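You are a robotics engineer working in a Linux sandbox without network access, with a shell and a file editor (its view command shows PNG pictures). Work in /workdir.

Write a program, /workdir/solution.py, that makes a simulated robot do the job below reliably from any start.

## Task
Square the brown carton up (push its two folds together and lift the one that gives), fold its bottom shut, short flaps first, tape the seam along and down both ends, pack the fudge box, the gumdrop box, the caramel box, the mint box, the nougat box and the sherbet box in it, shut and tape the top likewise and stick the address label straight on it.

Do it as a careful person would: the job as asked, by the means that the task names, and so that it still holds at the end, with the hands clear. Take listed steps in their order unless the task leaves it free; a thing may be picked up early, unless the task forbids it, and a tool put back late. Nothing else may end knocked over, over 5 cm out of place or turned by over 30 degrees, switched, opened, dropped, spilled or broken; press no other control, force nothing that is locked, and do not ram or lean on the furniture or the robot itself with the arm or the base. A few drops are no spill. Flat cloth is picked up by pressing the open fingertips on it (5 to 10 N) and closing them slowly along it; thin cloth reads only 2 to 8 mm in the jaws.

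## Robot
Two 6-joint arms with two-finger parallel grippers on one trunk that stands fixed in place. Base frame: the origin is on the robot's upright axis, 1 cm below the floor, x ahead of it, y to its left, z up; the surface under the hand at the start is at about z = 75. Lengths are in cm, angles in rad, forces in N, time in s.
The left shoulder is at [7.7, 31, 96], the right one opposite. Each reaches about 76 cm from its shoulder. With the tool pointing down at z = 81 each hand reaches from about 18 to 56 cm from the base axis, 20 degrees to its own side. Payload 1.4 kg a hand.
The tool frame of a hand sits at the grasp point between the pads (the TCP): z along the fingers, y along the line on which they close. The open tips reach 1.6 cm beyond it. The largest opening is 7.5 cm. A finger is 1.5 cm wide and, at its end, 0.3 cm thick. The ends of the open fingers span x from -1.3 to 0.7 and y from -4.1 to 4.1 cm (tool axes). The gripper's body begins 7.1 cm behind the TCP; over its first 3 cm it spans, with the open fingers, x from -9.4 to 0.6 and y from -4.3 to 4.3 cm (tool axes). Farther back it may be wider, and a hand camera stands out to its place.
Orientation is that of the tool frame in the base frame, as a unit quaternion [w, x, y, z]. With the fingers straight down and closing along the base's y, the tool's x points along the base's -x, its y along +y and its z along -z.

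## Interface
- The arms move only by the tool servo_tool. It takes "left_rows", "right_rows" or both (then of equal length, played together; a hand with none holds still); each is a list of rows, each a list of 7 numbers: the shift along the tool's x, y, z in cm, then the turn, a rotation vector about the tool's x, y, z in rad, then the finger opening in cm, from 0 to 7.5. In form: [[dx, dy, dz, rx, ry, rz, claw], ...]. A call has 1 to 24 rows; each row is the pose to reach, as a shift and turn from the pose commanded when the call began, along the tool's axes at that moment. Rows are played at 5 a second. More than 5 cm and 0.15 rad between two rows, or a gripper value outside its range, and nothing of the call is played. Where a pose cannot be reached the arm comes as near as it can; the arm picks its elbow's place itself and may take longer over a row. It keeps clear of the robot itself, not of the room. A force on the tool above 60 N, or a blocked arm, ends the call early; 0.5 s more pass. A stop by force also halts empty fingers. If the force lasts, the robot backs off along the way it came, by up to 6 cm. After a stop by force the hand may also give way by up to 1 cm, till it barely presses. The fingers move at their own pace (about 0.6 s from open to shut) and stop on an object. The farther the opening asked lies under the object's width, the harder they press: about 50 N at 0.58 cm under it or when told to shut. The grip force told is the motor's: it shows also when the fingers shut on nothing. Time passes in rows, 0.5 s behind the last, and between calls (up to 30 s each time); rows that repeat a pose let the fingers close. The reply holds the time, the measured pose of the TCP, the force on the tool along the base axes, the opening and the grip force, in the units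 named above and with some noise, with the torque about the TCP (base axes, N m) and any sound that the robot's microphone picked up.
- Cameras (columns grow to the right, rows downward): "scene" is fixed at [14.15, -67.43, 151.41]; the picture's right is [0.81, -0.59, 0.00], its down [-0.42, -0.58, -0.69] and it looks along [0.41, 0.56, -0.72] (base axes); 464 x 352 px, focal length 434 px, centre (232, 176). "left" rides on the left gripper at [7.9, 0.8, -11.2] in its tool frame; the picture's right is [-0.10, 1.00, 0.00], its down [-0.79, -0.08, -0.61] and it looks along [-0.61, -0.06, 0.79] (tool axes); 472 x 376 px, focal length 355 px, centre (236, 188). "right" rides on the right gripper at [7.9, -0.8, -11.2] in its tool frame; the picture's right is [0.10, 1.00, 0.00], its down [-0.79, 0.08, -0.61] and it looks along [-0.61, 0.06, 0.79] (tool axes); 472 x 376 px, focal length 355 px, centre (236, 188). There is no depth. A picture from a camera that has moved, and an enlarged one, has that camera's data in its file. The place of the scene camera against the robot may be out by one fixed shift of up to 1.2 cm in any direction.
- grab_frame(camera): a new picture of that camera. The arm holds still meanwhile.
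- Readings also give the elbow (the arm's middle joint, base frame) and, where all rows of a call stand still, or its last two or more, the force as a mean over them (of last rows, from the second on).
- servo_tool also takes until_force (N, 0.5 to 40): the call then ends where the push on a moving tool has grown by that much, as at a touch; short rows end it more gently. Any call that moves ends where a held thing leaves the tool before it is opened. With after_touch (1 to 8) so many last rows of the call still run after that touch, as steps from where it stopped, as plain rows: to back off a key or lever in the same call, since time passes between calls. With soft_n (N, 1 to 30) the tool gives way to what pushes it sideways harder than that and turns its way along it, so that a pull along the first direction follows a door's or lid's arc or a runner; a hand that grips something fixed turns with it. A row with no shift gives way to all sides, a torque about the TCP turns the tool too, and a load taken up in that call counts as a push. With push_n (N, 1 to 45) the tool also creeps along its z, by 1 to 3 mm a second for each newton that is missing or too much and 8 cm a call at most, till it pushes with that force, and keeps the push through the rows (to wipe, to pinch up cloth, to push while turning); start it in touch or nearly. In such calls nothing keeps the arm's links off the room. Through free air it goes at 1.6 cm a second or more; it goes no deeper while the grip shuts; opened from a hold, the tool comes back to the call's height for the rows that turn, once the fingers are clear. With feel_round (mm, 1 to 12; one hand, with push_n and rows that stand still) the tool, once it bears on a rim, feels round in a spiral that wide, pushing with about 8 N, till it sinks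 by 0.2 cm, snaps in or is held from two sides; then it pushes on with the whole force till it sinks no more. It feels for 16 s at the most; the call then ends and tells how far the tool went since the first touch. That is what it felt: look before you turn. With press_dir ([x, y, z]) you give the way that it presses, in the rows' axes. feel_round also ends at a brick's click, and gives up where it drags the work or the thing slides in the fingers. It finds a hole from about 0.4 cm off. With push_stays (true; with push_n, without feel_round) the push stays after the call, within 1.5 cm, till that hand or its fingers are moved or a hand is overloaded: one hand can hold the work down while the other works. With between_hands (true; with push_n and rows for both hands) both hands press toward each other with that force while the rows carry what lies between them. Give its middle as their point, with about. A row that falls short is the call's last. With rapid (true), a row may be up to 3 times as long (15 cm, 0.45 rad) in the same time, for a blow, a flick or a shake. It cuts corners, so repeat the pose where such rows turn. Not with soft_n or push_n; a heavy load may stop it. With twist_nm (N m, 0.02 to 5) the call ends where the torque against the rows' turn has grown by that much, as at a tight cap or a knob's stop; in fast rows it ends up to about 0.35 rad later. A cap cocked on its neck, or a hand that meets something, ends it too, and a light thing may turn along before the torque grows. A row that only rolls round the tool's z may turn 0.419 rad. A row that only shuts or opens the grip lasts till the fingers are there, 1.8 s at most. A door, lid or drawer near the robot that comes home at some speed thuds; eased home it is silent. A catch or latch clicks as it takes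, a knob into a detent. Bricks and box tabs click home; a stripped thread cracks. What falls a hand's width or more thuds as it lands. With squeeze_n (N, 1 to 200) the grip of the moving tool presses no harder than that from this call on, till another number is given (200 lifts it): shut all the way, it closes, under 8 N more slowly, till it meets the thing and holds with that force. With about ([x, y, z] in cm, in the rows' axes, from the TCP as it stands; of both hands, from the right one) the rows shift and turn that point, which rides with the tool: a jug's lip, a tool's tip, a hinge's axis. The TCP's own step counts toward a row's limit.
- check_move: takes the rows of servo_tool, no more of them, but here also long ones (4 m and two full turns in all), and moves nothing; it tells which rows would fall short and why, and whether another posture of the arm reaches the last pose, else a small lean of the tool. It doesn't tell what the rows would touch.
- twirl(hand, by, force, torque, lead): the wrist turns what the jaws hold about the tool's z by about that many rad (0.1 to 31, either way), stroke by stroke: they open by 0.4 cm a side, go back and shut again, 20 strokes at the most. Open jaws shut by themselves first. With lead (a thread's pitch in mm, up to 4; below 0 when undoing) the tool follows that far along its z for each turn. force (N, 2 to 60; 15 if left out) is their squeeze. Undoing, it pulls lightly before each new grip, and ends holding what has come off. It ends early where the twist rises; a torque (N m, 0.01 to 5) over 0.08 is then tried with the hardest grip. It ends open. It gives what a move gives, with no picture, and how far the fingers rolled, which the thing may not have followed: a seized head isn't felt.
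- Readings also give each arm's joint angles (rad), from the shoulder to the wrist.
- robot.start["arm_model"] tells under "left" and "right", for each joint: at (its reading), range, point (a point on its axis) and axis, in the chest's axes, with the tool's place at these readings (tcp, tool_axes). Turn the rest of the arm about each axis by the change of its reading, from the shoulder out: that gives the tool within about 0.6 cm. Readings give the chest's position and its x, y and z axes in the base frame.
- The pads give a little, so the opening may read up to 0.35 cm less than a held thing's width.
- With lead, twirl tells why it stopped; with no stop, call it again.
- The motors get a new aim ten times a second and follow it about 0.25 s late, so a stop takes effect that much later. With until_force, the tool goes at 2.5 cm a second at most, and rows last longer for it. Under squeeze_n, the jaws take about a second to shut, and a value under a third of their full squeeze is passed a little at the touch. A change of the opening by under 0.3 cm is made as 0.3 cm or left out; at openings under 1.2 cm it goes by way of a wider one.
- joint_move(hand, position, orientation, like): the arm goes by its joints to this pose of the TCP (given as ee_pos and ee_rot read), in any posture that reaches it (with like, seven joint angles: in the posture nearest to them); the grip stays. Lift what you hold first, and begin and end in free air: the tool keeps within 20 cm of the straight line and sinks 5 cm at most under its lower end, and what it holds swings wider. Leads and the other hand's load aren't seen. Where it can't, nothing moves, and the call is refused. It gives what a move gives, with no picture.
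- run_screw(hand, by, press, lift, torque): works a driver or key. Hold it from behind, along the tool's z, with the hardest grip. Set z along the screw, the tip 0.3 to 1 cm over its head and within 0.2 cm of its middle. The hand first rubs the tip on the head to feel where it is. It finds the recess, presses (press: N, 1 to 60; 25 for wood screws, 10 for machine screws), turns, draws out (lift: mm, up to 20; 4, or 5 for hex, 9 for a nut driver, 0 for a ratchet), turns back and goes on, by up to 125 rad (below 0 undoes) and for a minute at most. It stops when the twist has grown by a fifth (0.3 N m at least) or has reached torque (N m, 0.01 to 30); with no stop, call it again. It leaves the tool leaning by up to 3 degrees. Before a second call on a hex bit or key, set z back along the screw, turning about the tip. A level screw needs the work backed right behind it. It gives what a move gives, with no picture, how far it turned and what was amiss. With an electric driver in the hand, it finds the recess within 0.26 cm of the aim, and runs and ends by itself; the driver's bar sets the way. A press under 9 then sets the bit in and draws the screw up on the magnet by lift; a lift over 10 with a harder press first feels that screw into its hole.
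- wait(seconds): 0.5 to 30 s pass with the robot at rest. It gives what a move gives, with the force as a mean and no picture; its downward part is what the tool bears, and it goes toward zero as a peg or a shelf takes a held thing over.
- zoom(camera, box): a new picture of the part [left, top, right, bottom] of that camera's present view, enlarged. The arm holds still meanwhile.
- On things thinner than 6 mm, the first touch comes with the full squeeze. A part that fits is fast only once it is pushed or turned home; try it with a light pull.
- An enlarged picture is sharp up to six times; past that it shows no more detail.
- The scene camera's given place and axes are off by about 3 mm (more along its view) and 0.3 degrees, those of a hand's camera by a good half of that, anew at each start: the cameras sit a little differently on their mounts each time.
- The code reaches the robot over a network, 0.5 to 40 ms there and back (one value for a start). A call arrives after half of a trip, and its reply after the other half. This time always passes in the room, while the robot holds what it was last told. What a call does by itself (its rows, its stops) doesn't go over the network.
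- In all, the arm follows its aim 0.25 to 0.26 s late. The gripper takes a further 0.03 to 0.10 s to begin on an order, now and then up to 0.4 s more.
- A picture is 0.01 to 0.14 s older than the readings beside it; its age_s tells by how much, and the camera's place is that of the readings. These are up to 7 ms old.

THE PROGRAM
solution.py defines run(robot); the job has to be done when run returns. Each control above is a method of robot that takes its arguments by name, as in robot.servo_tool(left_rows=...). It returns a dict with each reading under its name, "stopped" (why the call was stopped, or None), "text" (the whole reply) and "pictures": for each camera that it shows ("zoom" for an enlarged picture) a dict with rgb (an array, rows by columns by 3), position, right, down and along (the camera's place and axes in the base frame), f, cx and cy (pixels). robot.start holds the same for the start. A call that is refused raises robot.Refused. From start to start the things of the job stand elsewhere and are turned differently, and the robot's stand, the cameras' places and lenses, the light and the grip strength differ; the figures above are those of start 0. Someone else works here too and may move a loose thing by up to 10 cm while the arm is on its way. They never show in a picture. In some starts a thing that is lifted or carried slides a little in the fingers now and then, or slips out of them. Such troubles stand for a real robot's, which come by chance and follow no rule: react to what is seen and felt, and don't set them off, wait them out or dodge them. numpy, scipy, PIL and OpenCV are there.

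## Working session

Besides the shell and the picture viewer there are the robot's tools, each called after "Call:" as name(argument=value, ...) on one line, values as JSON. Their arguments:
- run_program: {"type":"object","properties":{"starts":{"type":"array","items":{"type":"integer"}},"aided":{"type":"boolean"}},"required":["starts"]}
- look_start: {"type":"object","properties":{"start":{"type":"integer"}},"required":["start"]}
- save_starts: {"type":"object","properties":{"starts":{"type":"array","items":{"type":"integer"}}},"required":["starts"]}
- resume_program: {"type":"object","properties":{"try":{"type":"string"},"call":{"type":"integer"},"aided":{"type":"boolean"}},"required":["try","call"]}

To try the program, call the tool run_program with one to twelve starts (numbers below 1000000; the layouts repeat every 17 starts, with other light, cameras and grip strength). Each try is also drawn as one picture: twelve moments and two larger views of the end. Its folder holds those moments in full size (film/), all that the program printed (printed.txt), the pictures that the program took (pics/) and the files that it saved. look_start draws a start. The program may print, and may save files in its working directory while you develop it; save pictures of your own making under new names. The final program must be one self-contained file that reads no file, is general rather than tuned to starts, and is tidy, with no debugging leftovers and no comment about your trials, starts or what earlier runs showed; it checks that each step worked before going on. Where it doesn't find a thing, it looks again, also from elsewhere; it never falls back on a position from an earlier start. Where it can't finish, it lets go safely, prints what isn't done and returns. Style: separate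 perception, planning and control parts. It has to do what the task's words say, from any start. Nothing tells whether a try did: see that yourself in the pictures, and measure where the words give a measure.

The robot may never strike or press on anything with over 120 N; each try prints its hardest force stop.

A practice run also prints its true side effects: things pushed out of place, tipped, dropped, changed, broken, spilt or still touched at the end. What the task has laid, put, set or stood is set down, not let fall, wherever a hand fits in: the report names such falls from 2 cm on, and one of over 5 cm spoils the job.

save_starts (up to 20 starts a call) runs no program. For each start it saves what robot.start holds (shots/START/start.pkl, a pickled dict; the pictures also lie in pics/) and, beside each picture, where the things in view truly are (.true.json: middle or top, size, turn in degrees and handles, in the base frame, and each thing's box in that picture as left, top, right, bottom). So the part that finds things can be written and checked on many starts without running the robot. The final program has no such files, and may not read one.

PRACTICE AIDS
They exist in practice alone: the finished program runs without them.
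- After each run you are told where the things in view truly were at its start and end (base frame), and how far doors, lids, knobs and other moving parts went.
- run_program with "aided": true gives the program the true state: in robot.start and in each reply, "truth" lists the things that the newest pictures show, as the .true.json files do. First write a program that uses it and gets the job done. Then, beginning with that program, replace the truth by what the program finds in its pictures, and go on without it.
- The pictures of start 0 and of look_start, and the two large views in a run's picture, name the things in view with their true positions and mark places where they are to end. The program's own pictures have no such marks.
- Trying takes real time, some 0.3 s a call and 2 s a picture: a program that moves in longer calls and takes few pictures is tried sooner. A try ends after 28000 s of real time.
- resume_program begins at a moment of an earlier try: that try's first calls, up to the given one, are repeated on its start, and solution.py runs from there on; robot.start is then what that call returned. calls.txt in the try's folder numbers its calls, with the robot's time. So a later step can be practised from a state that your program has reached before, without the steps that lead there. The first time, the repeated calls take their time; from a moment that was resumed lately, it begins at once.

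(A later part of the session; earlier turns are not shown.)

Call:
run_program(starts=[142,173,193,171,188,194,196,197,198,199,200,201], aided=true)

```text
start 142: the program ran to its end; ended at 2193 s after 1278 calls; force stops 0; side effects: none; picture: runs/122_start142/film.png
truly, at the start (base frame, cm): brown carton middle [45.2, -4.4, 74.2], turned -111.0 degrees; fudge box middle [27.3, 17.7, 75.6], turned -115.0 degrees; brown carton inside top [41.0, -2.8, 82.8], turned -111.0 degrees; gumdrop box middle [29.5, 27.8, 75.3], turned -112.0 degrees; caramel box middle [41.0, 22.1, 75.5], turned -98.0 degrees; mint box middle [63.0, 19.7, 75.0], turned -176.0 degrees; nougat box middle [50.8, 17.8, 75.3], turned -84.0 degrees; sherbet box middle [41.2, 35.2, 75.4], turned 2.0 degrees; address label middle [64.1, -36.0, 81.5], turned -113.0 degrees; brown carton back bottom flap middle [30.4, -16.9, 75.1], turned to 0.0 degrees (shut 90.0, open 0.0); brown carton right bottom flap middle [29.5, -20.4, 74.5], turned to -0.0 degrees (shut 90.0, open 0.0); brown carton back wall middle [39.2, -20.3, 75.1], turned to 178.0 degrees (shut 90.0, open 0.0); brown carton front bottom flap middle [36.4, -1.0, 74.2], turned to 0.0 degrees (shut 90.0, open 0.0); brown carton right wall middle [37.9, -23.6, 74.5], turned to 2.0 degrees (shut 90.0, open 0.0); brown carton left bottom flap middle [38.0, 2.1, 74.8], turned to 0.0 degrees (shut 90.0, open 0.0); brown carton left wall middle [46.4, -1.1, 74.8], turned to 2.0 degrees (shut 90.0, open 0.0)
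truly, at the end (base frame, cm): brown carton middle [49.1, 0.3, 79.2], turned -28.0 degrees; address label middle [43.6, -11.2, 84.5], turned -116.0 degrees
truly, parts that move: brown carton back bottom flap turns from 90 (shut) to 0 (open) degrees: 0 at the start, -23.5 to 90.4 on the way, 90 at the end; brown carton right bottom flap turns from 90 (shut) to 0 (open) degrees: -0 at the start, -0.1 to 154.7 on the way, 89.7 at the end; brown carton back wall turns from 90 (shut) to 0 (open) degrees: 178 at the start, 45 to 178 on the way, 90.7 at the end; brown carton front bottom flap turns from 90 (shut) to 0 (open) degrees: 0 at the start, -3 to 90.4 on the way, 90 at the end; brown carton right wall turns from 90 (shut) to 0 (open) degrees: 2 at the start, 2 to 135 on the way, 89.3 at the end; brown carton left bottom flap turns from 90 (shut) to 0 (open) degrees: 0 at the start, -0.4 to 162.5 on the way, 89.7 at the end; brown carton left wall turns from 90 (shut) to 0 (open) degrees: 2 at the start, 2 to 133.6 on the way, 89.3 at the end; brown carton left top flap turns from 90 (shut) to 0 (open) degrees: 0 at the start, -34.3 to 134.2 on the way, 90 at the end
END  T(45.5,-7.3,-27) t0 c89 bt90 ft90 lt90 rt90 label [ 0.4 -4.   5.3] 1.8 [84.4, 84.5] gun (array([0.4, 0.2, 0. ]), 3.0)

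start 173: the program ran to its end; ended at 1901 s after 1195 calls; force stops 0; side effects: parcel label is still touched; parcel label does not stay where it was left; picture: runs/122_start173/film.png
truly, at the start (base frame, cm): brown carton middle [49.7, 18.0, 75.0], turned -86.0 degrees; fudge box middle [40.7, 34.8, 76.5], turned 86.0 degrees; brown carton inside top [45.2, 17.6, 83.7], turned -86.0 degrees; gumdrop box middle [27.9, 14.9, 76.2], turned -171.0 degrees; caramel box middle [46.1, 46.8, 76.4], turned -153.0 degrees; mint box middle [56.2, 37.7, 75.9], turned 46.0 degrees; nougat box middle [30.0, 36.3, 76.2], turned -84.0 degrees; sherbet box middle [57.1, 48.2, 76.3], turned -173.0 degrees; address label middle [69.7, -22.1, 82.3], turned -104.0 degrees; brown carton back bottom flap middle [41.6, 0.3, 76.0], turned to 0.0 degrees (shut 90.0, open 0.0); brown carton right bottom flap middle [42.2, -3.1, 75.3], turned to -0.0 degrees (shut 90.0, open 0.0); brown carton left bottom flap middle [40.4, 20.8, 75.7], turned to 0.0 degrees (shut 90.0, open 0.0); brown carton front bottom flap middle [40.3, 17.3, 75.0], turned to 0.0 degrees (shut 90.0, open 0.0); brown carton back wall middle [50.9, 1.0, 76.0], turned to 178.0 degrees (shut 90.0, open 0.0); brown carton left wall middle [49.4, 21.5, 75.7], turned to 2.0 degrees (shut 90.0, open 0.0); brown carton left top flap middle [58.4, 22.1, 75.7], turned to 0.0 degrees (shut 90.0, open 0.0)
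truly, at the end (base frame, cm): brown carton middle [46.1, -2.1, 80.1], turned -39.0 degrees; address label middle [42.3, -6.0, 104.6], turned -21.0 degrees; brown carton front top flap middle [43.4, -5.4, 85.1], turned to 90.2 degrees (shut 90.0, open 0.0); brown carton left top flap middle [34.8, -3.8, 84.7], turned to 89.9 degrees (shut 90.0, open 0.0); brown carton back top flap middle [38.2, -12.4, 85.1], turned to 90.2 degrees (shut 90.0, open 0.0); brown carton right top flap middle [46.8, -14.0, 84.7], turned to 89.9 degrees (shut 90.0, open 0.0); brown carton left wall middle [31.4, -1.2, 80.1], turned to 88.4 degrees (shut 90.0, open 0.0); brown carton back wall middle [35.5, -15.7, 80.1], turned to 91.6 degrees (shut 90.0, open 0.0); brown carton right wall middle [50.2, -16.7, 80.0], turned to 88.4 degrees (shut 90.0, open 0.0)
truly, parts that move: brown carton back bottom flap turns from 90 (shut) to 0 (open) degrees: 0 at the start, -25 to 90.3 on the way, 90 at the end; brown carton right bottom flap turns from 90 (shut) to 0 (open) degrees: -0 at the start, -0.1 to 148.9 on the way, 89.7 at the end; brown carton left bottom flap turns from 90 (shut) to 0 (open) degrees: 0 at the start, 0 to 147.3 on the way, 89.7 at the end; brown carton front bottom flap turns from 90 (shut) to 0 (open) degrees: 0 at the start, -2.3 to 90.3 on the way, 90 at the end; brown carton back wall turns from 90 (shut) to 0 (open) degrees: 178 at the start, 45 to 178 on the way, 91.6 at the end; brown carton left wall turns from 90 (shut) to 0 (open) degrees: 2 at the start, 2 to 133.7 on the way, 88.4 at the end; brown carton left top flap turns from 90 (shut) to 0 (open) degrees: 0 at the start, -34.8 to 141.2 on the way, 89.9 at the end; brown carton back top flap turns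 from 90 (shut) to 0 (open) degrees: 0 at the start, -0.8 to 90.3 on the way, 90.2 at the end
167 Trying again: a move was cut short (stopped in row 6 (left hand): the held thing left the tool; the commanded pose is now the measured one)
1135 Trying again: there is no way to bring the label onto the carton
1161 Trying again: the right arm fell short of its goal
1190 Trying again: the label is not to be seen
FAILED stick the label on 1194 Trouble('the label is not to be seen') look_for:2326 < look_at_label:2386 < g:3595 < g:3629 < stick_label:3446

start 193: the program ran to its end; ended at 2249 s after 1269 calls; force stops 0; side effects: none; picture: runs/122_start193/film.png
truly, at the start (base frame, cm): brown carton middle [45.2, -4.4, 74.2], turned -111.0 degrees; fudge box middle [27.3, 17.7, 75.6], turned -115.0 degrees; brown carton inside top [41.0, -2.8, 82.8], turned -111.0 degrees; gumdrop box middle [29.5, 27.8, 75.3], turned -112.0 degrees; caramel box middle [41.0, 22.1, 75.5], turned -98.0 degrees; mint box middle [63.0, 19.7, 75.0], turned -176.0 degrees; nougat box middle [50.8, 17.8, 75.3], turned -84.0 degrees; sherbet box middle [41.2, 35.2, 75.4], turned 2.0 degrees; brown carton back bottom flap middle [30.4, -16.9, 75.1], turned to 0.0 degrees (shut 90.0, open 0.0); brown carton front bottom flap middle [36.4, -1.0, 74.2], turned to 0.0 degrees (shut 90.0, open 0.0); brown carton left bottom flap middle [38.0, 2.1, 74.8], turned to 0.0 degrees (shut 90.0, open 0.0); brown carton back wall middle [39.2, -20.3, 75.1], turned to 178.0 degrees (shut 90.0, open 0.0); brown carton left wall middle [46.4, -1.1, 74.8], turned to 2.0 degrees (shut 90.0, open 0.0); brown carton back top flap middle [47.9, -23.6, 75.1], turned to 0.0 degrees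 (shut 90.0, open 0.0); brown carton front top flap middle [54.0, -7.7, 74.2], turned to 0.0 degrees (shut 90.0, open 0.0); brown carton left top flap middle [54.8, -4.3, 74.8], turned to 0.0 degrees (shut 90.0, open 0.0)
truly, at the end (base frame, cm): brown carton middle [52.0, 1.1, 79.2], turned -40.0 degrees; address label middle [44.5, -8.9, 84.5], turned -133.0 degrees
truly, parts that move: brown carton back bottom flap turns from 90 (shut) to 0 (open) degrees: 0 at the start, -22.1 to 90.5 on the way, 90 at the end; brown carton front bottom flap turns from 90 (shut) to 0 (open) degrees: 0 at the start, -21.8 to 90.5 on the way, 90 at the end; brown carton left bottom flap turns from 90 (shut) to 0 (open) degrees: 0 at the start, 0 to 161.5 on the way, 89.7 at the end; brown carton back wall turns from 90 (shut) to 0 (open) degrees: 178 at the start, 45 to 178 on the way, 91.5 at the end; brown carton left wall turns from 90 (shut) to 0 (open) degrees: 2 at the start, 2 to 125.8 on the way, 88.5 at the end; brown carton back top flap turns from 90 (shut) to 0 (open) degrees: 0 at the start, 0 to 90.3 on the way, 90.3 at the end; brown carton front top flap turns from 90 (shut) to 0 (open) degrees: 0 at the start, -19.4 to 90.3 on the way, 89.7 at the end; brown carton left top flap turns from 90 (shut) to 0 (open) degrees: 0 at the start, -34.1 to 151.6 on the way, 90.9 at the end
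END  T(46.8,-6.1,-39) t0 c88 bt90 ft90 lt91 rt90 label [ 0.4 -3.8  5.3] -3.1 [84.4, 84.6] gun (array([0.2, 0.3, 0. ]), 0.0)

start 171: the program ran to its end; ended at 2652 s after 1548 calls; force stops 0; side effects: none; picture: runs/122_start171/film.png
truly, at the start (base frame, cm): brown carton middle [46.5, -4.1, 74.3], turned -95.0 degrees; fudge box middle [42.2, 34.6, 75.9], turned 44.0 degrees; brown carton inside top [42.1, -3.7, 83.0], turned -95.0 degrees; gumdrop box middle [64.3, 24.8, 75.6], turned 28.0 degrees; caramel box middle [53.7, 21.0, 75.8], turned -161.0 degrees; mint box middle [40.2, 19.8, 75.3], turned 95.0 degrees; nougat box middle [65.6, -2.1, 75.6], turned 171.0 degrees; sherbet box middle [74.4, 9.6, 75.7], turned -69.0 degrees; address label middle [61.4, -41.0, 81.7], turned -95.0 degrees; brown carton front bottom flap middle [37.2, -3.3, 74.3], turned to 0.0 degrees (shut 90.0, open 0.0); brown carton left bottom flap middle [37.8, 0.2, 75.0], turned to 0.0 degrees (shut 90.0, open 0.0); brown carton back bottom flap middle [35.7, -20.2, 75.3], turned to 0.0 degrees (shut 90.0, open 0.0); brown carton left wall middle [46.8, -0.6, 75.0], turned to 2.0 degrees (shut 90.0, open 0.0); brown carton back wall middle [45.0, -21.0, 75.3], turned to 178.0 degrees (shut 90.0, open 0.0); brown carton front top flap middle [55.8, -4.9, 74.3], turned to 0.0 degrees (shut 90.0, open 0.0); brown carton left top flap middle [55.8, -1.4, 75.0], turned to 0.0 degrees (shut 90.0, open 0.0)
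truly, at the end (base frame, cm): brown carton middle [50.5, -1.2, 79.4], turned -34.0 degrees; address label middle [43.4, -11.8, 84.6], turned 57.0 degrees
truly, parts that move: brown carton front bottom flap turns from 90 (shut) to 0 (open) degrees: 0 at the start, -19.9 to 90.4 on the way, 90 at the end; brown carton left bottom flap turns from 90 (shut) to 0 (open) degrees: 0 at the start, -0.2 to 160.2 on the way, 89.7 at the end; brown carton back bottom flap turns from 90 (shut) to 0 (open) degrees: 0 at the start, -19.8 to 90.4 on the way, 90 at the end; brown carton left wall turns from 90 (shut) to 0 (open) degrees: 2 at the start, 2 to 132 on the way, 88.3 at the end; brown carton back wall turns from 90 (shut) to 0 (open) degrees: 178 at the start, 45 to 178 on the way, 91.7 at the end; brown carton front top flap turns from 90 (shut) to 0 (open) degrees: 0 at the start, -24.4 to 90.3 on the way, 89.6 at the end; brown carton left top flap turns from 90 (shut) to 0 (open) degrees: 0 at the start, -50.3 to 150.7 on the way, 90 at the end; brown carton right bottom flap turns from 90 (shut) to 0 (open) degrees: -0 at the start, -0.1 to 159.2 on the way, 89.7 at the end
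346 Trying again: a move was cut short (stopped in row 19 (left hand): the held thing left the tool; the commanded pose is now the measured one)
636 Trying again: the flap was out of reach
1079 Trying again: a move was cut short (stopped in row 4 (left hand): the held thing left the tool; the commanded pose is now the measured one)
END  T(46.0,-8.4,-34) t0 c88 bt90 ft90 lt90 label [-0.1 -4.   5.2] 1.5 [84.6, 84.7] gun (array([ 1.8, -0.3,  0. ]), -1.0)

start 188: the program ran to its end; ended at 2404 s after 1385 calls; force stops 0; side effects: parcel nougat broken; picture: runs/122_start188/film.png
truly, at the start (base frame, cm): fudge box middle [42.2, 34.6, 75.9], turned 44.0 degrees; brown carton inside top [42.1, -3.7, 83.0], turned -95.0 degrees; gumdrop box middle [64.3, 24.8, 75.6], turned 28.0 degrees; caramel box middle [53.7, 21.0, 75.8], turned -161.0 degrees; mint box middle [40.2, 19.8, 75.3], turned 95.0 degrees; nougat box middle [65.6, -2.1, 75.6], turned 171.0 degrees; sherbet box middle [74.4, 9.6, 75.7], turned -69.0 degrees; address label middle [61.4, -41.0, 81.7], turned -95.0 degrees; brown carton back bottom flap middle [35.7, -20.2, 75.3], turned to 0.0 degrees (shut 90.0, open 0.0); brown carton front bottom flap middle [37.2, -3.3, 74.3], turned to 0.0 degrees (shut 90.0, open 0.0); brown carton right bottom flap middle [35.8, -23.7, 74.6], turned to -0.0 degrees (shut 90.0, open 0.0); brown carton left bottom flap middle [37.8, 0.2, 75.0], turned to 0.0 degrees (shut 90.0, open 0.0); brown carton back wall middle [45.0, -21.0, 75.3], turned to 178.0 degrees (shut 90.0, open 0.0); brown carton right wall middle [44.7, -24.5, 74.6], turned to 2.0 degrees (shut 90.0, open 0.0); brown carton left wall middle [46.8, -0.6, 75.0], turned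 to 2.0 degrees (shut 90.0, open 0.0); brown carton back top flap middle [54.4, -21.8, 75.3], turned to 0.0 degrees (shut 90.0, open 0.0)
truly, at the end (base frame, cm): brown carton middle [50.5, 0.9, 79.4], turned -37.0 degrees; address label middle [47.8, -3.3, 84.7], turned -127.0 degrees
truly, parts that move: brown carton back bottom flap turns from 90 (shut) to 0 (open) degrees: 0 at the start, -15.8 to 90.5 on the way, 90 at the end; brown carton front bottom flap turns from 90 (shut) to 0 (open) degrees: 0 at the start, -5.3 to 90.5 on the way, 90 at the end; brown carton right bottom flap turns from 90 (shut) to 0 (open) degrees: -0 at the start, -0.1 to 156.1 on the way, 89.7 at the end; brown carton left bottom flap turns from 90 (shut) to 0 (open) degrees: 0 at the start, -1.1 to 161.4 on the way, 89.7 at the end; brown carton back wall turns from 90 (shut) to 0 (open) degrees: 178 at the start, 45 to 178 on the way, 91.1 at the end; brown carton right wall turns from 90 (shut) to 0 (open) degrees: 2 at the start, 2 to 135 on the way, 88.9 at the end; brown carton left wall turns from 90 (shut) to 0 (open) degrees: 2 at the start, 2 to 107.4 on the way, 88.9 at the end; brown carton back top flap turns from 90 (shut) to 0 (open) degrees: 0 at the start, -20 to 90.3 on the way, 90.1 at the end
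203 Trying again: a move was cut short (stopped in row 5 (left hand): the held thing left the tool; the commanded pose is now the measured one)
261 Trying again: a move was cut short (stopped in row 4 (left hand): the held thing left the tool; the commanded pose is now the measured one)
END  T(46.0,-5.8,-37) t0 c89 bt90 ft90 lt92 rt90 label [0.3 3.7 5.3] -0.1 [84.6, 84.7] gun (array([0.1, 0.3, 0. ]), 3.0)

start 194: the program ran to its end; ended at 1937 s after 1217 calls; force stops 0; side effects: parcel right top is still touched; picture: runs/122_start194/film.png
truly, at the start (base frame, cm): brown carton middle [28.9, -15.3, 74.8], turned -89.0 degrees; fudge box middle [22.8, 5.4, 76.4], turned -159.0 degrees; brown carton inside top [24.5, -15.4, 83.5], turned -89.0 degrees; gumdrop box middle [23.9, 26.9, 76.1], turned 160.0 degrees; caramel box middle [33.2, 12.0, 76.3], turned 81.0 degrees; mint box middle [51.0, -12.5, 75.8], turned 180.0 degrees; nougat box middle [58.4, 13.0, 76.1], turned 2.0 degrees; sherbet box middle [39.7, 26.7, 76.2], turned 22.0 degrees; address label middle [49.4, -45.4, 82.2], turned -94.0 degrees; brown carton front top flap middle [38.3, -15.2, 74.8], turned to 0.0 degrees (shut 90.0, open 0.0); brown carton left top flap middle [37.9, -11.7, 75.5], turned to 0.0 degrees (shut 90.0, open 0.0); brown carton left wall middle [28.9, -11.8, 75.5], turned to 2.0 degrees (shut 90.0, open 0.0); brown carton back top flap middle [38.6, -32.2, 75.8], turned to 0.0 degrees (shut 90.0, open 0.0); brown carton back wall middle [29.2, -32.3, 75.8], turned to 178.0 degrees (shut 90.0, open 0.0); brown carton left bottom flap middle [19.9, -12.0, 75.5], turned to 0.0 degrees (shut 90.0, open 0.0); brown carton back bottom flap middle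 [19.8, -32.5, 75.8], turned to 0.0 degrees (shut 90.0, open 0.0)
truly, at the end (base frame, cm): brown carton middle [49.1, -10.2, 79.9], turned -51.0 degrees; fudge box middle [50.1, -19.6, 77.1], turned -139.0 degrees; gumdrop box middle [39.2, -20.3, 76.7], turned 35.0 degrees; caramel box middle [38.1, -17.3, 79.6], turned 45.0 degrees; mint box middle [45.7, -23.9, 78.2], turned 39.0 degrees; sherbet box middle [50.1, -19.7, 80.5], turned 39.0 degrees; address label middle [49.4, -45.4, 82.2], turned -94.0 degrees; brown carton right top flap middle [47.4, -22.0, 84.0], turned to 97.3 degrees (shut 90.0, open 0.0); brown carton back top flap middle [35.9, -21.4, 89.3], turned to 1.1 degrees (shut 90.0, open 0.0); brown carton right wall middle [50.2, -25.3, 79.9], turned to 88.5 degrees (shut 90.0, open 0.0); brown carton back wall middle [35.9, -21.5, 79.9], turned to 91.5 degrees (shut 90.0, open 0.0); brown carton right bottom flap middle [47.4, -22.0, 75.2], turned to 89.7 degrees (shut 90.0, open 0.0); brown carton back bottom flap middle [39.2, -18.8, 74.8], turned to 90.0 degrees (shut 90.0, open 0.0); brown carton front top flap middle [49.2, -10.1, 89.3], turned to -2.1 degrees (shut 90.0, open 0.0); brown carton front bottom flap middle [45.7, -12.9, 74.8], turned to 90.0 degrees (shut 90.0, open 0.0); brown carton left top flap middle [37.4, -9.4, 86.1], turned to 68.6 degrees (shut 90.0, open 0.0)
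truly, parts that move: brown carton front top flap turns from 90 (shut) to 0 (open) degrees: 0 at the start, -16.5 to 2.1 on the way, -2.1 at the end; brown carton left top flap turns from 90 (shut) to 0 (open) degrees: 0 at the start, -34 to 114.3 on the way, 68.6 at the end; brown carton left wall turns from 90 (shut) to 0 (open) degrees: 2 at the start, 2 to 135 on the way, 88.5 at the end; brown carton back top flap turns from 90 (shut) to 0 (open) degrees: 0 at the start, 0 to 1.4 on the way, 1.1 at the end; brown carton back wall turns from 90 (shut) to 0 (open) degrees: 178 at the start, 45 to 178 on the way, 91.5 at the end; brown carton left bottom flap turns from 90 (shut) to 0 (open) degrees: 0 at the start, 0 to 160.3 on the way, 89.7 at the end; brown carton back bottom flap turns from 90 (shut) to 0 (open) degrees: 0 at the start, -20.6 to 90.6 on the way, 90 at the end; brown carton front bottom flap turns from 90 (shut) to 0 (open) degrees: 0 at the start, -6.7 to 90.6 on the way, 90 at the end
794 Trying again: a move was cut short (stopped in row 12 (left hand): the held thing left the tool; the commanded pose is now the measured one)
880 Trying again: a move was cut short (stopped in row 13 (left hand): the held thing left the tool; the commanded pose is now the measured one)
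FAILED fold the short top flaps 1216 Trouble('it did not work in several tries') until:2472 < shape:2792 < fold_short_top_flaps:3150 < run:3684

start 196: the program ran to its end; ended at 2391 s after 1344 calls; force stops 0; side effects: parcel nougat was dropped, not set down; nougat box was let fall 16 cm into its place; picture: runs/122_start196/film.png
truly, at the start (base frame, cm): fudge box middle [37.1, 10.5, 75.2], turned 0.0 degrees; brown carton inside top [43.0, -7.5, 82.3], turned -95.0 degrees; gumdrop box middle [39.6, 21.1, 74.9], turned -3.0 degrees; caramel box middle [49.8, 20.9, 75.1], turned 105.0 degrees; mint box middle [71.9, 11.1, 74.6], turned -58.0 degrees; nougat box middle [51.1, 11.0, 74.9], turned 88.0 degrees; sherbet box middle [52.2, 33.8, 75.0], turned -160.0 degrees; address label middle [70.2, -36.0, 81.0], turned -91.0 degrees; brown carton back bottom flap middle [36.6, -24.0, 74.6], turned to 0.0 degrees (shut 90.0, open 0.0); brown carton front bottom flap middle [38.1, -7.1, 73.6], turned to 0.0 degrees (shut 90.0, open 0.0); brown carton left bottom flap middle [38.8, -3.6, 74.3], turned to 0.0 degrees (shut 90.0, open 0.0); brown carton right bottom flap middle [36.7, -27.5, 73.9], turned to -0.0 degrees (shut 90.0, open 0.0); brown carton back wall middle [46.0, -24.8, 74.6], turned to 178.0 degrees (shut 90.0, open 0.0); brown carton left wall middle [47.7, -4.4, 74.3], turned to 2.0 degrees (shut 90.0, open 0.0); brown carton right wall middle [45.7, -28.3, 73.9], turned to 2.0 degrees (shut 90.0, open 0.0); brown carton back top flap middle [55.3, -25.6, 74.6], turned to 0.0 degrees (shut 90.0, open 0.0)
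truly, at the end (base frame, cm): brown carton middle [52.1, 0.9, 78.7], turned -37.0 degrees; address label middle [44.8, -9.2, 84.0], turned 55.0 degrees
truly, parts that move: brown carton back bottom flap turns from 90 (shut) to 0 (open) degrees: 0 at the start, -21 to 90.6 on the way, 90 at the end; brown carton front bottom flap turns from 90 (shut) to 0 (open) degrees: 0 at the start, -20.4 to 90.6 on the way, 90 at the end; brown carton left bottom flap turns from 90 (shut) to 0 (open) degrees: 0 at the start, -0.6 to 162.5 on the way, 89.7 at the end; brown carton right bottom flap turns from 90 (shut) to 0 (open) degrees: -0 at the start, -0.1 to 158.9 on the way, 89.7 at the end; brown carton back wall turns from 90 (shut) to 0 (open) degrees: 178 at the start, 45 to 178 on the way, 91.4 at the end; brown carton left wall turns from 90 (shut) to 0 (open) degrees: 2 at the start, 2 to 107.5 on the way, 88.6 at the end; brown carton right wall turns from 90 (shut) to 0 (open) degrees: 2 at the start, 2 to 135 on the way, 88.6 at the end; brown carton back top flap turns from 90 (shut) to 0 (open) degrees: 0 at the start, -0.3 to 90.3 on the way, 90.3 at the end
901 Trying again: a move was cut short (stopped in row 19 (left hand): the held thing left the tool; the commanded pose is now the measured one)
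942 Trying again: a move was cut short (stopped in row 4 (left hand): the held thing left the tool; the commanded pose is now the measured one)
END  T(46.7,-5.6,-37) t0 c89 bt90 ft90 lt94 rt90 label [ 0.  -3.8  5.3] 1.9 [83.9, 84.0] gun (array([0.4, 0. , 0. ]), 2.0)

start 197: the program ran to its end; ended at 2345 s after 1282 calls; force stops 0; side effects: none; picture: runs/122_start197/film.png
truly, at the start (base frame, cm): fudge box middle [37.3, 8.0, 76.7], turned 7.0 degrees; brown carton inside top [45.6, -10.2, 83.8], turned -115.0 degrees; gumdrop box middle [36.5, 21.6, 76.4], turned 91.0 degrees; caramel box middle [63.6, 17.1, 76.6], turned -15.0 degrees; mint box middle [58.9, 7.8, 76.1], turned 107.0 degrees; nougat box middle [70.7, -17.5, 76.4], turned -102.0 degrees; sherbet box middle [52.7, 21.5, 76.5], turned -107.0 degrees; address label middle [70.2, -50.8, 82.5], turned -69.0 degrees; brown carton back bottom flap middle [33.9, -23.5, 76.1], turned to 0.0 degrees (shut 90.0, open 0.0); brown carton front bottom flap middle [41.2, -8.1, 75.1], turned to 0.0 degrees (shut 90.0, open 0.0); brown carton back wall middle [42.4, -27.5, 76.1], turned to 178.0 degrees (shut 90.0, open 0.0); brown carton left bottom flap middle [43.0, -5.1, 75.8], turned to 0.0 degrees (shut 90.0, open 0.0); brown carton left wall middle [51.1, -9.0, 75.8], turned to 2.0 degrees (shut 90.0, open 0.0); brown carton back top flap middle [50.9, -31.5, 76.1], turned to 0.0 degrees (shut 90.0, open 0.0); brown carton front top flap middle [58.1, -16.1, 75.1], turned to 0.0 degrees (shut 90.0, open 0.0); brown carton left top flap middle [59.3, -12.8, 75.8], turned to 0.0 degrees (shut 90.0, open 0.0)
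truly, at the end (base frame, cm): brown carton middle [52.0, 0.3, 80.2], turned -33.0 degrees; address label middle [46.2, -10.5, 85.5], turned 56.0 degrees
truly, parts that move: brown carton back bottom flap turns from 90 (shut) to 0 (open) degrees: 0 at the start, -20.1 to 90.6 on the way, 90 at the end; brown carton front bottom flap turns from 90 (shut) to 0 (open) degrees: 0 at the start, -4.5 to 90.4 on the way, 90 at the end; brown carton back wall turns from 90 (shut) to 0 (open) degrees: 178 at the start, 45 to 178 on the way, 89.3 at the end; brown carton left bottom flap turns from 90 (shut) to 0 (open) degrees: 0 at the start, -0.5 to 160.4 on the way, 89.7 at the end; brown carton left wall turns from 90 (shut) to 0 (open) degrees: 2 at the start, 2 to 111.2 on the way, 90.7 at the end; brown carton back top flap turns from 90 (shut) to 0 (open) degrees: 0 at the start, -1.5 to 90.3 on the way, 90.2 at the end; brown carton front top flap turns from 90 (shut) to 0 (open) degrees: 0 at the start, -22.3 to 90.3 on the way, 89.9 at the end; brown carton left top flap turns from 90 (shut) to 0 (open) degrees: 0 at the start, -34.8 to 135.6 on the way, 90 at the end
END  T(46.9,-6.7,-33) t0 c91 bt90 ft90 lt90 rt90 label [ 1.2 -3.5  5.3] -0.7 [85.4, 85.5] gun (array([1.3, 0.2, 0. ]), 1.0)

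start 198: the program did not end by itself; ended at 1576 s after 1008 calls; force stops 0; side effects: none; picture: runs/122_start198/film.png
truly, at the start (base frame, cm): brown carton middle [30.4, -11.6, 74.4], turned -94.0 degrees; fudge box middle [28.5, 24.2, 75.8], turned 90.0 degrees; brown carton inside top [25.9, -11.3, 83.1], turned -94.0 degrees; gumdrop box middle [47.1, 22.3, 75.6], turned -13.0 degrees; caramel box middle [51.7, -19.5, 75.7], turned 85.0 degrees; mint box middle [56.7, 6.0, 75.3], turned -159.0 degrees; nougat box middle [55.8, 17.9, 75.6], turned 116.0 degrees; sherbet box middle [56.7, -3.8, 75.6], turned -142.0 degrees; address label middle [45.9, -48.3, 81.7], turned -94.0 degrees; brown carton back wall middle [29.2, -28.6, 75.4], turned to 178.0 degrees (shut 90.0, open 0.0); brown carton back top flap middle [38.6, -29.2, 75.4], turned to 0.0 degrees (shut 90.0, open 0.0); brown carton front top flap middle [39.7, -12.3, 74.4], turned to 0.0 degrees (shut 90.0, open 0.0); brown carton left wall middle [30.6, -8.1, 75.1], turned to 2.0 degrees (shut 90.0, open 0.0); brown carton back bottom flap middle [19.9, -27.9, 75.4], turned to 0.0 degrees (shut 90.0, open 0.0); brown carton left top flap middle [39.6, -8.7, 75.1], turned to 0.0 degrees (shut 90.0, open 0.0); brown carton left bottom flap middle [21.6, -7.5, 75.1], turned to 0.0 degrees (shut 90.0, open 0.0)
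truly, at the end (base frame, cm): brown carton middle [51.1, -10.2, 79.5], turned -51.0 degrees; fudge box middle [52.4, -19.7, 76.6], turned 40.0 degrees; brown carton inside top [44.4, -15.7, 75.0], turned -51.0 degrees; gumdrop box middle [41.8, -17.4, 76.1], turned 41.0 degrees; caramel box middle [47.0, -24.0, 76.5], turned 40.0 degrees; mint box middle [46.0, -13.0, 75.8], turned -140.0 degrees; nougat box middle [51.9, -18.7, 79.5], turned 41.0 degrees; sherbet box middle [46.9, -23.3, 79.4], turned -141.0 degrees; address label middle [45.9, -48.3, 81.7], turned -94.0 degrees; brown carton back top flap middle [38.1, -21.7, 88.8], turned to 0.9 degrees (shut 90.0, open 0.0); brown carton right top flap middle [51.1, -24.0, 88.1], turned to 24.7 degrees (shut 90.0, open 0.0); brown carton front top flap middle [51.2, -10.1, 88.8], turned to -2.4 degrees (shut 90.0, open 0.0); brown carton left top flap middle [38.1, -8.0, 88.0], turned to 25.8 degrees (shut 90.0, open 0.0); brown carton back wall middle [38.1, -21.7, 79.5], turned to 92.2 degrees (shut 90.0, open 0.0); brown carton left wall middle [36.8, -6.6, 79.5], turned to 87.8 degrees (shut 90.0, open 0.0); brown carton right wall middle [52.3, -25.4, 79.5], turned to 87.8 degrees (shut 90.0, open 0.0)
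truly, parts that move: brown carton back wall turns from 90 (shut) to 0 (open) degrees: 178 at the start, 45 to 178 on the way, 92.2 at the end; brown carton back top flap turns from 90 (shut) to 0 (open) degrees: 0 at the start, -0.6 to 1.7 on the way, 0.9 at the end; brown carton front top flap turns from 90 (shut) to 0 (open) degrees: 0 at the start, -16.8 to 2.1 on the way, -2.4 at the end; brown carton left wall turns from 90 (shut) to 0 (open) degrees: 2 at the start, 2 to 106.4 on the way, 87.8 at the end; brown carton back bottom flap turns from 90 (shut) to 0 (open) degrees: 0 at the start, -24.9 to 90.5 on the way, 90.1 at the end; brown carton left top flap turns from 90 (shut) to 0 (open) degrees: 0 at the start, -34.5 to 49.7 on the way, 25.8 at the end; brown carton left bottom flap turns from 90 (shut) to 0 (open) degrees: 0 at the start, 0 to 158 on the way, 89.8 at the end; brown carton right bottom flap turns from 90 (shut) to 0 (open) degrees: -0 at the start, -0.9 to 156.1 on the way, 89.8 at the end

start 199: the program ran to its end; ended at 2300 s after 1325 calls; force stops 0; side effects: none; picture: runs/122_start199/film.png
truly, at the start (base frame, cm): brown carton middle [34.1, -14.7, 74.4], turned -96.0 degrees; fudge box middle [34.0, 10.4, 75.9], turned 105.0 degrees; brown carton inside top [29.7, -14.2, 83.1], turned -96.0 degrees; gumdrop box middle [49.0, 21.6, 75.6], turned -122.0 degrees; caramel box middle [59.3, -8.4, 75.8], turned -159.0 degrees; mint box middle [60.1, 9.9, 75.3], turned -52.0 degrees; nougat box middle [27.5, 20.9, 75.6], turned 156.0 degrees; sherbet box middle [51.2, 4.9, 75.7], turned 179.0 degrees; address label middle [48.0, -51.9, 81.7], turned -96.0 degrees; brown carton back wall middle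 [32.2, -31.5, 75.4], turned to 178.0 degrees (shut 90.0, open 0.0); brown carton back bottom flap middle [22.9, -30.5, 75.4], turned to 0.0 degrees (shut 90.0, open 0.0); brown carton left wall middle [34.5, -11.2, 75.1], turned to 2.0 degrees (shut 90.0, open 0.0); brown carton front bottom flap middle [24.8, -13.6, 74.4], turned to 0.0 degrees (shut 90.0, open 0.0); brown carton right wall middle [31.8, -35.0, 74.7], turned to 2.0 degrees (shut 90.0, open 0.0); brown carton back top flap middle [41.5, -32.6, 75.4], turned to 0.0 degrees (shut 90.0, open 0.0); brown carton left bottom flap middle [25.6, -10.2, 75.1], turned to 0.0 degrees (shut 90.0, open 0.0)
truly, at the end (base frame, cm): brown carton middle [49.4, 1.0, 79.4], turned -36.0 degrees; address label middle [42.3, -9.8, 84.7], turned 53.0 degrees
truly, parts that move: brown carton back wall turns from 90 (shut) to 0 (open) degrees: 178 at the start, 45 to 178 on the way, 91.1 at the end; brown carton back bottom flap turns from 90 (shut) to 0 (open) degrees: 0 at the start, -22.6 to 90.5 on the way, 90 at the end; brown carton left wall turns from 90 (shut) to 0 (open) degrees: 2 at the start, 2 to 107.9 on the way, 88.9 at the end; brown carton front bottom flap turns from 90 (shut) to 0 (open) degrees: 0 at the start, -4.6 to 90.5 on the way, 90 at the end; brown carton right wall turns from 90 (shut) to 0 (open) degrees: 2 at the start, 2 to 135 on the way, 88.9 at the end; brown carton back top flap turns from 90 (shut) to 0 (open) degrees: 0 at the start, -19.3 to 90.3 on the way, 90.3 at the end; brown carton left bottom flap turns from 90 (shut) to 0 (open) degrees: 0 at the start, -0.9 to 158.7 on the way, 89.7 at the end; brown carton left top flap turns from 90 (shut) to 0 (open) degrees: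 0 at the start, -33.7 to 156.8 on the way, 93.4 at the end
END  T(45.0,-6.1,-37) t0 c89 bt90 ft90 lt93 rt90 label [ 0.5 -4.2  5.3] -0.7 [84.6, 84.7] gun (array([ 0.3, -0.1,  0. ]), 2.0)

start 200: the program ran to its end; ended at 2246 s after 1236 calls; force stops 0; side effects: none; picture: runs/122_start200/film.png
truly, at the start (base frame, cm): brown carton middle [40.6, -4.5, 73.3], turned -95.0 degrees; fudge box middle [58.2, 24.9, 74.7], turned 73.0 degrees; brown carton inside top [36.2, -4.1, 81.9], turned -95.0 degrees; gumdrop box middle [30.4, 27.7, 74.4], turned 48.0 degrees; caramel box middle [35.7, 16.3, 74.6], turned -63.0 degrees; mint box middle [46.1, 28.1, 74.2], turned 93.0 degrees; nougat box middle [65.1, 12.2, 74.4], turned 136.0 degrees; sherbet box middle [58.8, -7.6, 74.5], turned -169.0 degrees; address label middle [55.5, -41.4, 80.6], turned -95.0 degrees; brown carton back bottom flap middle [29.8, -20.6, 74.2], turned to 0.0 degrees (shut 90.0, open 0.0); brown carton front bottom flap middle [31.3, -3.7, 73.3], turned to 0.0 degrees (shut 90.0, open 0.0); brown carton left bottom flap middle [32.0, -0.2, 74.0], turned to 0.0 degrees (shut 90.0, open 0.0); brown carton back wall middle [39.2, -21.4, 74.2], turned to 178.0 degrees (shut 90.0, open 0.0); brown carton left wall middle [40.9, -1.0, 74.0], turned to 2.0 degrees (shut 90.0, open 0.0); brown carton back top flap middle [48.5, -22.2, 74.2], turned to 0.0 degrees (shut 90.0, open 0.0); brown carton front top flap middle [50.0, -5.3, 73.3], turned to 0.0 degrees (shut 90.0, open 0.0)
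truly, at the end (base frame, cm): brown carton middle [50.4, 0.5, 78.3], turned -35.0 degrees; address label middle [43.0, -10.1, 83.6], turned 56.0 degrees
truly, parts that move: brown carton back bottom flap turns from 90 (shut) to 0 (open) degrees: 0 at the start, -22.8 to 90.5 on the way, 90 at the end; brown carton front bottom flap turns from 90 (shut) to 0 (open) degrees: 0 at the start, -3.8 to 90.4 on the way, 90 at the end; brown carton left bottom flap turns from 90 (shut) to 0 (open) degrees: 0 at the start, 0 to 161 on the way, 89.7 at the end; brown carton back wall turns from 90 (shut) to 0 (open) degrees: 178 at the start, 45 to 178 on the way, 91.1 at the end; brown carton left wall turns from 90 (shut) to 0 (open) degrees: 2 at the start, 2 to 105.3 on the way, 88.9 at the end; brown carton back top flap turns from 90 (shut) to 0 (open) degrees: 0 at the start, -0.4 to 90.3 on the way, 90.3 at the end; brown carton front top flap turns from 90 (shut) to 0 (open) degrees: 0 at the start, -22.4 to 90.4 on the way, 89.6 at the end; brown carton left top flap turns from 90 (shut) to 0 (open) degrees: 0 at the start, -35.3 to 155.5 on the way, 93 at the end
END  T(45.8,-6.8,-35) t0 c89 bt90 ft90 lt93 label [-0.1 -4.2  5.3] 1.1 [83.5, 83.6] gun (array([-0.4,  0.2,  0. ]), 1.0)

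start 201: the program ran to its end; ended at 2603 s after 1460 calls; force stops 0; side effects: none; picture: runs/122_start201/film.png
truly, at the start (base frame, cm): brown carton middle [48.8, -2.9, 74.6], turned -87.0 degrees; fudge box middle [53.2, 22.4, 76.0], turned -127.0 degrees; brown carton inside top [44.4, -3.1, 83.3], turned -87.0 degrees; gumdrop box middle [42.6, 36.7, 75.8], turned -137.0 degrees; caramel box middle [61.4, 36.7, 76.0], turned -79.0 degrees; mint box middle [39.3, 25.2, 75.5], turned -94.0 degrees; nougat box middle [67.9, 14.8, 75.8], turned -3.0 degrees; sherbet box middle [72.3, 2.1, 75.9], turned -174.0 degrees; address label middle [68.4, -37.6, 82.0], turned -87.0 degrees; brown carton front bottom flap middle [39.4, -3.3, 74.6], turned to 0.0 degrees (shut 90.0, open 0.0); brown carton left bottom flap middle [39.7, 0.2, 75.3], turned to 0.0 degrees (shut 90.0, open 0.0); brown carton back bottom flap middle [40.2, -20.3, 75.6], turned to 0.0 degrees (shut 90.0, open 0.0); brown carton left wall middle [48.7, 0.6, 75.3], turned to 2.0 degrees (shut 90.0, open 0.0); brown carton back wall middle [49.6, -19.9, 75.6], turned to 178.0 degrees (shut 90.0, open 0.0); brown carton left top flap middle [57.6, 1.0, 75.3], turned to 0.0 degrees (shut 90.0, open 0.0); brown carton front top flap middle [58.2, -2.5, 74.6], turned to 0.0 degrees (shut 90.0, open 0.0)
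truly, at the end (base frame, cm): brown carton middle [53.1, -5.6, 79.7], turned -40.0 degrees; address label middle [50.6, -10.0, 85.0], turned 51.0 degrees
truly, parts that move: brown carton front bottom flap turns from 90 (shut) to 0 (open) degrees: 0 at the start, -3.2 to 90.5 on the way, 90 at the end; brown carton left bottom flap turns from 90 (shut) to 0 (open) degrees: 0 at the start, 0 to 159.9 on the way, 89.7 at the end; brown carton back bottom flap turns from 90 (shut) to 0 (open) degrees: 0 at the start, -15.4 to 90.5 on the way, 90 at the end; brown carton left wall turns from 90 (shut) to 0 (open) degrees: 2 at the start, 2 to 107.6 on the way, 88.8 at the end; brown carton back wall turns from 90 (shut) to 0 (open) degrees: 178 at the start, 45 to 178 on the way, 91.2 at the end; brown carton left top flap turns from 90 (shut) to 0 (open) degrees: 0 at the start, -34.6 to 160.2 on the way, 96.2 at the end; brown carton front top flap turns from 90 (shut) to 0 (open) degrees: 0 at the start, -17.4 to 90.4 on the way, 89.9 at the end; brown carton right wall turns from 90 (shut) to 0 (open) degrees: 2 at the start, 2 to 135 on the way, 88.8 at the end
END  T(48.0,-12.1,-41) t0 c89 bt90 ft90 lt96 rt90 label [0.8 3.7 5.3] 1.3 [84.9, 85.0] gun (array([0.4, 0.2, 0. ]), -1.0)
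```

```bash
cd /workdir; ls -la runs/122_start198 | head -20; tail -5 runs/122_start198/printed.txt; tail -4 runs/122_start198/calls.txt | cut -c1-300; grep -v "let_go\|draw_back\|sync" runs/122_start198/log.txt | tail -12 | cut -c1-220
```

```text
total 147708
drwxr-xr-x   4 agent agent    4096 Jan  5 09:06 .
drwxr-xr-x 340 agent agent   12288 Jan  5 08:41 ..
-rw-r--r--   1 agent agent   22950 Jan  1  1970 calls.txt
-rw-r--r--   1 agent agent  257243 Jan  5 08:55 dbg0591.png
-rw-r--r--   1 agent agent  252862 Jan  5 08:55 dbg0593.png
-rw-r--r--   1 agent agent  272704 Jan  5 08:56 dbg0609.png
-rw-r--r--   1 agent agent  265185 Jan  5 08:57 dbg0627.png
drwxr-xr-x   2 agent agent    4096 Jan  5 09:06 film
-rw-r--r--   1 agent agent 1529693 Jan  1  1970 film.png
-rw-r--r--   1 agent agent   25544 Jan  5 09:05 log.txt
-rw-r--r--   1 agent agent 1564691 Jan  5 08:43 look0075.pkl
-rw-r--r--   1 agent agent 1564691 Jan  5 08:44 look0080.pkl
-rw-r--r--   1 agent agent 1564542 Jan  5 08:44 look0095.pkl
-rw-r--r--   1 agent agent 1563234 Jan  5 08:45 look0132.pkl
-rw-r--r--   1 agent agent 1563667 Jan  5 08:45 look0171.pkl
-rw-r--r--   1 agent agent 1563541 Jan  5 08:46 look0209.pkl
-rw-r--r--   1 agent agent 1563828 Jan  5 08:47 look0251.pkl
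-rw-r--r--   1 agent agent 1564274 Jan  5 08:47 look0289.pkl
-rw-r--r--   1 agent agent 1563575 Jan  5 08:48 look0305.pkl
1005 1575.4 s servo_tool
1006 1576.3 s servo_tool
1007 1576.3 s grab_frame
1008 1576.4 s zoom
   970 . shift_standing:10 | l tip 8.5 11.0 6.7 lag -0.0 0.0 0.1 F -6 -2 2 g0.0/46 | r tip -9.0 -11.9 6.4 lag 0.2 0.1 0.4 F -0 1 0 g0.0/46
  977 see(44.8,-15.4,-46) c89 N-2 F-3 L-17 | T(44.5,-15.6,-47) t0 c88 ft-2 lt-16
   980 . take_flap:6 | r tip 12.2 -3.7 14.7 lag -0.1 -0.1 0.2 F 1 0 2 g4.5/0
   982 . crease:6 | r tip 8.2 -3.6 13.0 lag -0.5 -0.8 -1.4 F -1 -2 6 g0.3/60
   984 . crease:8 | r tip 9.2 -3.7 13.9 lag 0.0 -0.0 -0.0 F -0 -1 0 g0.3/60
   986 . unpinch:3 | r tip 6.1 -3.8 17.5 lag 0.0 0.1 0.3 F -0 -2 -2 g4.5/0
  992 see(44.9,-15.2,-47) c90 N-2 R22 F-3 L-17 | T(44.5,-15.4,-48) t0 c88 ft-2 lt-16
   996 . take_flap:6 | r tip -13.6 -2.4 14.4 lag -0.0 0.1 0.2 F -1 0 2 g4.5/0
   998 . crease:6 | r tip -8.6 -2.6 12.9 lag 0.6 0.1 -0.9 F -2 -3 3 g0.2/60
   1000 . crease:8 | r tip -9.7 -2.4 13.9 lag 0.2 0.1 0.2 F 4 5 1 g0.2/60
   1002 . unpinch:3 | r tip -7.0 -2.5 18.1 lag 0.2 0.2 0.1 F -2 -2 -1 g4.5/0
  1008 see(44.5,-15.7,-50) c90 R22 F-3 L26 | T(44.3,-15.7,-50) t0 c88 ft-2 lt26 rt25
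```

```bash
cd /workdir && grep -v "let_go\|draw_back\|sync" runs/122_start194/log.txt | awk '/^#16/{p=1} p' | cut -c1-200 | head -120
```

```text
#16 pack the sherb @1120 3s
   1125 . take_between_tips:11 | l tip -0.1 8.9 6.3 lag 0.1 -0.1 0.4 F 2 3 -1 g0.0/43 | r tip 0.1 -8.9 6.8 lag -0.1 0.1 -0.0 F -1 -2 1 g0.0/43
   1127 . shift_standing:6 | l tip 9.7 -10.0 6.4 lag -1.4 -3.9 1.4 F -4 9 1 g0.0/43 | r tip 10.2 -27.2 6.9 lag -0.3 0.9 1.0 F -2 -6 1 g0.0/43
   1128 . shift_standing:9 | l tip -0.5 8.5 6.3 lag -1.0 -3.6 1.4 F -6 8 0 g0.0/43 | r tip 0.2 -8.7 6.8 lag -0.4 0.8 1.0 F -2 -5 1 g0.0/43
   1129 . shift_standing:10 | l tip 0.5 12.2 6.6 lag -0.0 -0.1 0.1 F -3 -1 1 g0.0/43 | r tip 0.4 -11.9 6.6 lag -0.2 -0.1 0.1 F -2 2 1 g0.0/43
  1136 see(43.0,-15.3,-27) c90 F-5 L-18 | T(43.0,-15.2,-27) t0 c88 ft-2 lt-16
   1141 . take_between_tips:11 | l tip 8.4 9.4 6.3 lag 0.0 -0.6 0.5 F -5 3 2 g0.0/43 | r tip -8.8 -9.2 6.5 lag 0.4 0.4 0.3 F 1 -5 -4 g0.0/43
   1142 . shift_standing:6 | l tip 11.1 7.1 6.4 lag -0.8 -2.0 0.2 F -8 3 1 g0.0/43 | r tip -10.9 -6.0 6.3 lag 0.5 0.4 0.5 F 1 -4 -2 g0.0/43
   1143 . shift_standing:9 | l tip 8.5 9.4 6.5 lag -0.3 -2.8 0.1 F 6 7 -1 g0.0/43 | r tip -9.1 -8.9 6.4 lag 0.7 0.6 0.5 F 0 -4 -1 g0.0/43
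   1144 . shift_standing:10 | l tip 8.4 10.3 6.4 lag 0.1 -0.0 0.4 F -4 -2 1 g0.0/44 | r tip -8.8 -11.5 6.7 lag 0.1 0.1 0.1 F -2 1 2 g0.0/43
  1152 see(43.0,-15.1,-47) c90 F-3 L-18 | T(43.0,-15.1,-47) t0 c88 ft-2 lt-16
   1155 . take_flap:6 | r tip 12.1 -2.3 14.4 lag 0.1 0.0 0.4 F 1 1 1 g4.5/0
   1157 . crease:6 | r tip 8.5 -2.4 12.7 lag -0.7 -0.5 -1.1 F 0 1 2 g0.3/56
   1159 . crease:8 | r tip 9.4 -2.6 13.6 lag -0.2 0.3 0.2 F -1 -2 -1 g0.3/56
   1161 . unpinch:3 | r tip 6.2 -2.3 17.7 lag 0.0 0.0 0.1 F 1 1 -1 g4.5/0
  1167 see(42.9,-15.1,-48) c90 R26 F-3 L-18 | T(42.9,-15.0,-48) t0 c88 ft-2 lt-16 rt25
   1170 . take_flap:6 | r tip -13.7 -2.3 14.6 lag 0.0 0.0 -0.0 F -0 1 2 g4.5/0
   1172 . crease:6 | r tip -8.3 -2.4 13.1 lag 0.3 -0.1 -1.1 F -2 -0 4 g0.2/56
   1174 . crease:8 | r tip -9.5 -2.3 14.0 lag -0.1 0.0 0.0 F 2 3 1 g0.2/56
   1176 . unpinch:3 | r tip -6.9 -2.3 18.2 lag 0.0 0.0 0.0 F -2 -1 -1 g4.5/0
  1182 see(42.6,-15.6,-51) c90 R26 F-3 L27 | T(42.7,-15.5,-51) t0 c88 ft-2 lt25 rt25
   1186 . push_short_flaps:14 | l tip -6.5 0.0 7.6 lag -5.0 -0.0 -4.3 F 2 0 9 g0.0/39 | r tip 6.3 -3.8 9.4 lag -0.3 -0.2 -0.5 F 5 3 3 g0.0/38
   1188 . shut_and_hold_short_flaps:11 | l tip -12.3 0.1 16.1 lag 0.4 -0.1 0.5 F -0 0 -1 g0.0/40
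  1192 see(42.6,-15.5,-51) c90 N2 R101 F-2 L65 | T(42.7,-15.5,-51) t0 c88 rt100
   1193 . lift_off:4 | r tip 6.4 -3.8 9.4 lag -0.1 0.0 -0.1 F 1 -0 2 g0.0/38
   1198 . push_short_flaps:14 | l tip -6.6 -0.1 7.6 lag -4.9 0.1 -4.3 F 1 -0 9 g0.0/37 | r tip 6.2 -3.9 9.5 lag -0.3 -0.2 -0.5 F -2 -2 3 g0.0/38
   1200 . shut_and_hold_short_flaps:11 | l tip -8.0 -0.0 14.7 lag 0.1 0.0 0.3 F 7 -1 1 g0.0/38
  1204 see(42.7,-15.4,-51) c90 R102 F-2 L64 | T(42.7,-15.5,-51) t0 c88 ft-2 rt97
   1205 . lift_off:4 | r tip 6.3 -4.1 9.7 lag -0.0 0.1 -0.2 F -1 -1 0 g0.0/38
   1210 . push_short_flaps:14 | l tip -6.5 -0.0 7.6 lag -5.0 0.0 -4.3 F 3 0 9 g0.0/44 | r tip 6.3 -4.0 9.5 lag -0.3 -0.0 -0.5 F -3 -4 2 g0.0/39
   1212 . shut_and_hold_short_flaps:11 | l tip -8.1 0.0 14.8 lag 0.1 0.0 0.3 F 5 -1 1 g0.0/43
  1216 see(42.7,-15.5,-51) c90 N2 R99 F-2 L63 | T(42.7,-15.5,-51) t0 c88 ft-2 rt97
FAILED fold the short top flaps 1216 Trouble('it did not work in several tries') until:2472 < shape:2792 < fold_short_top_flaps:3150 < run:3684
   1217 end T(42.7,-15.5,-51) t0 c88 ft-2 rt97
```

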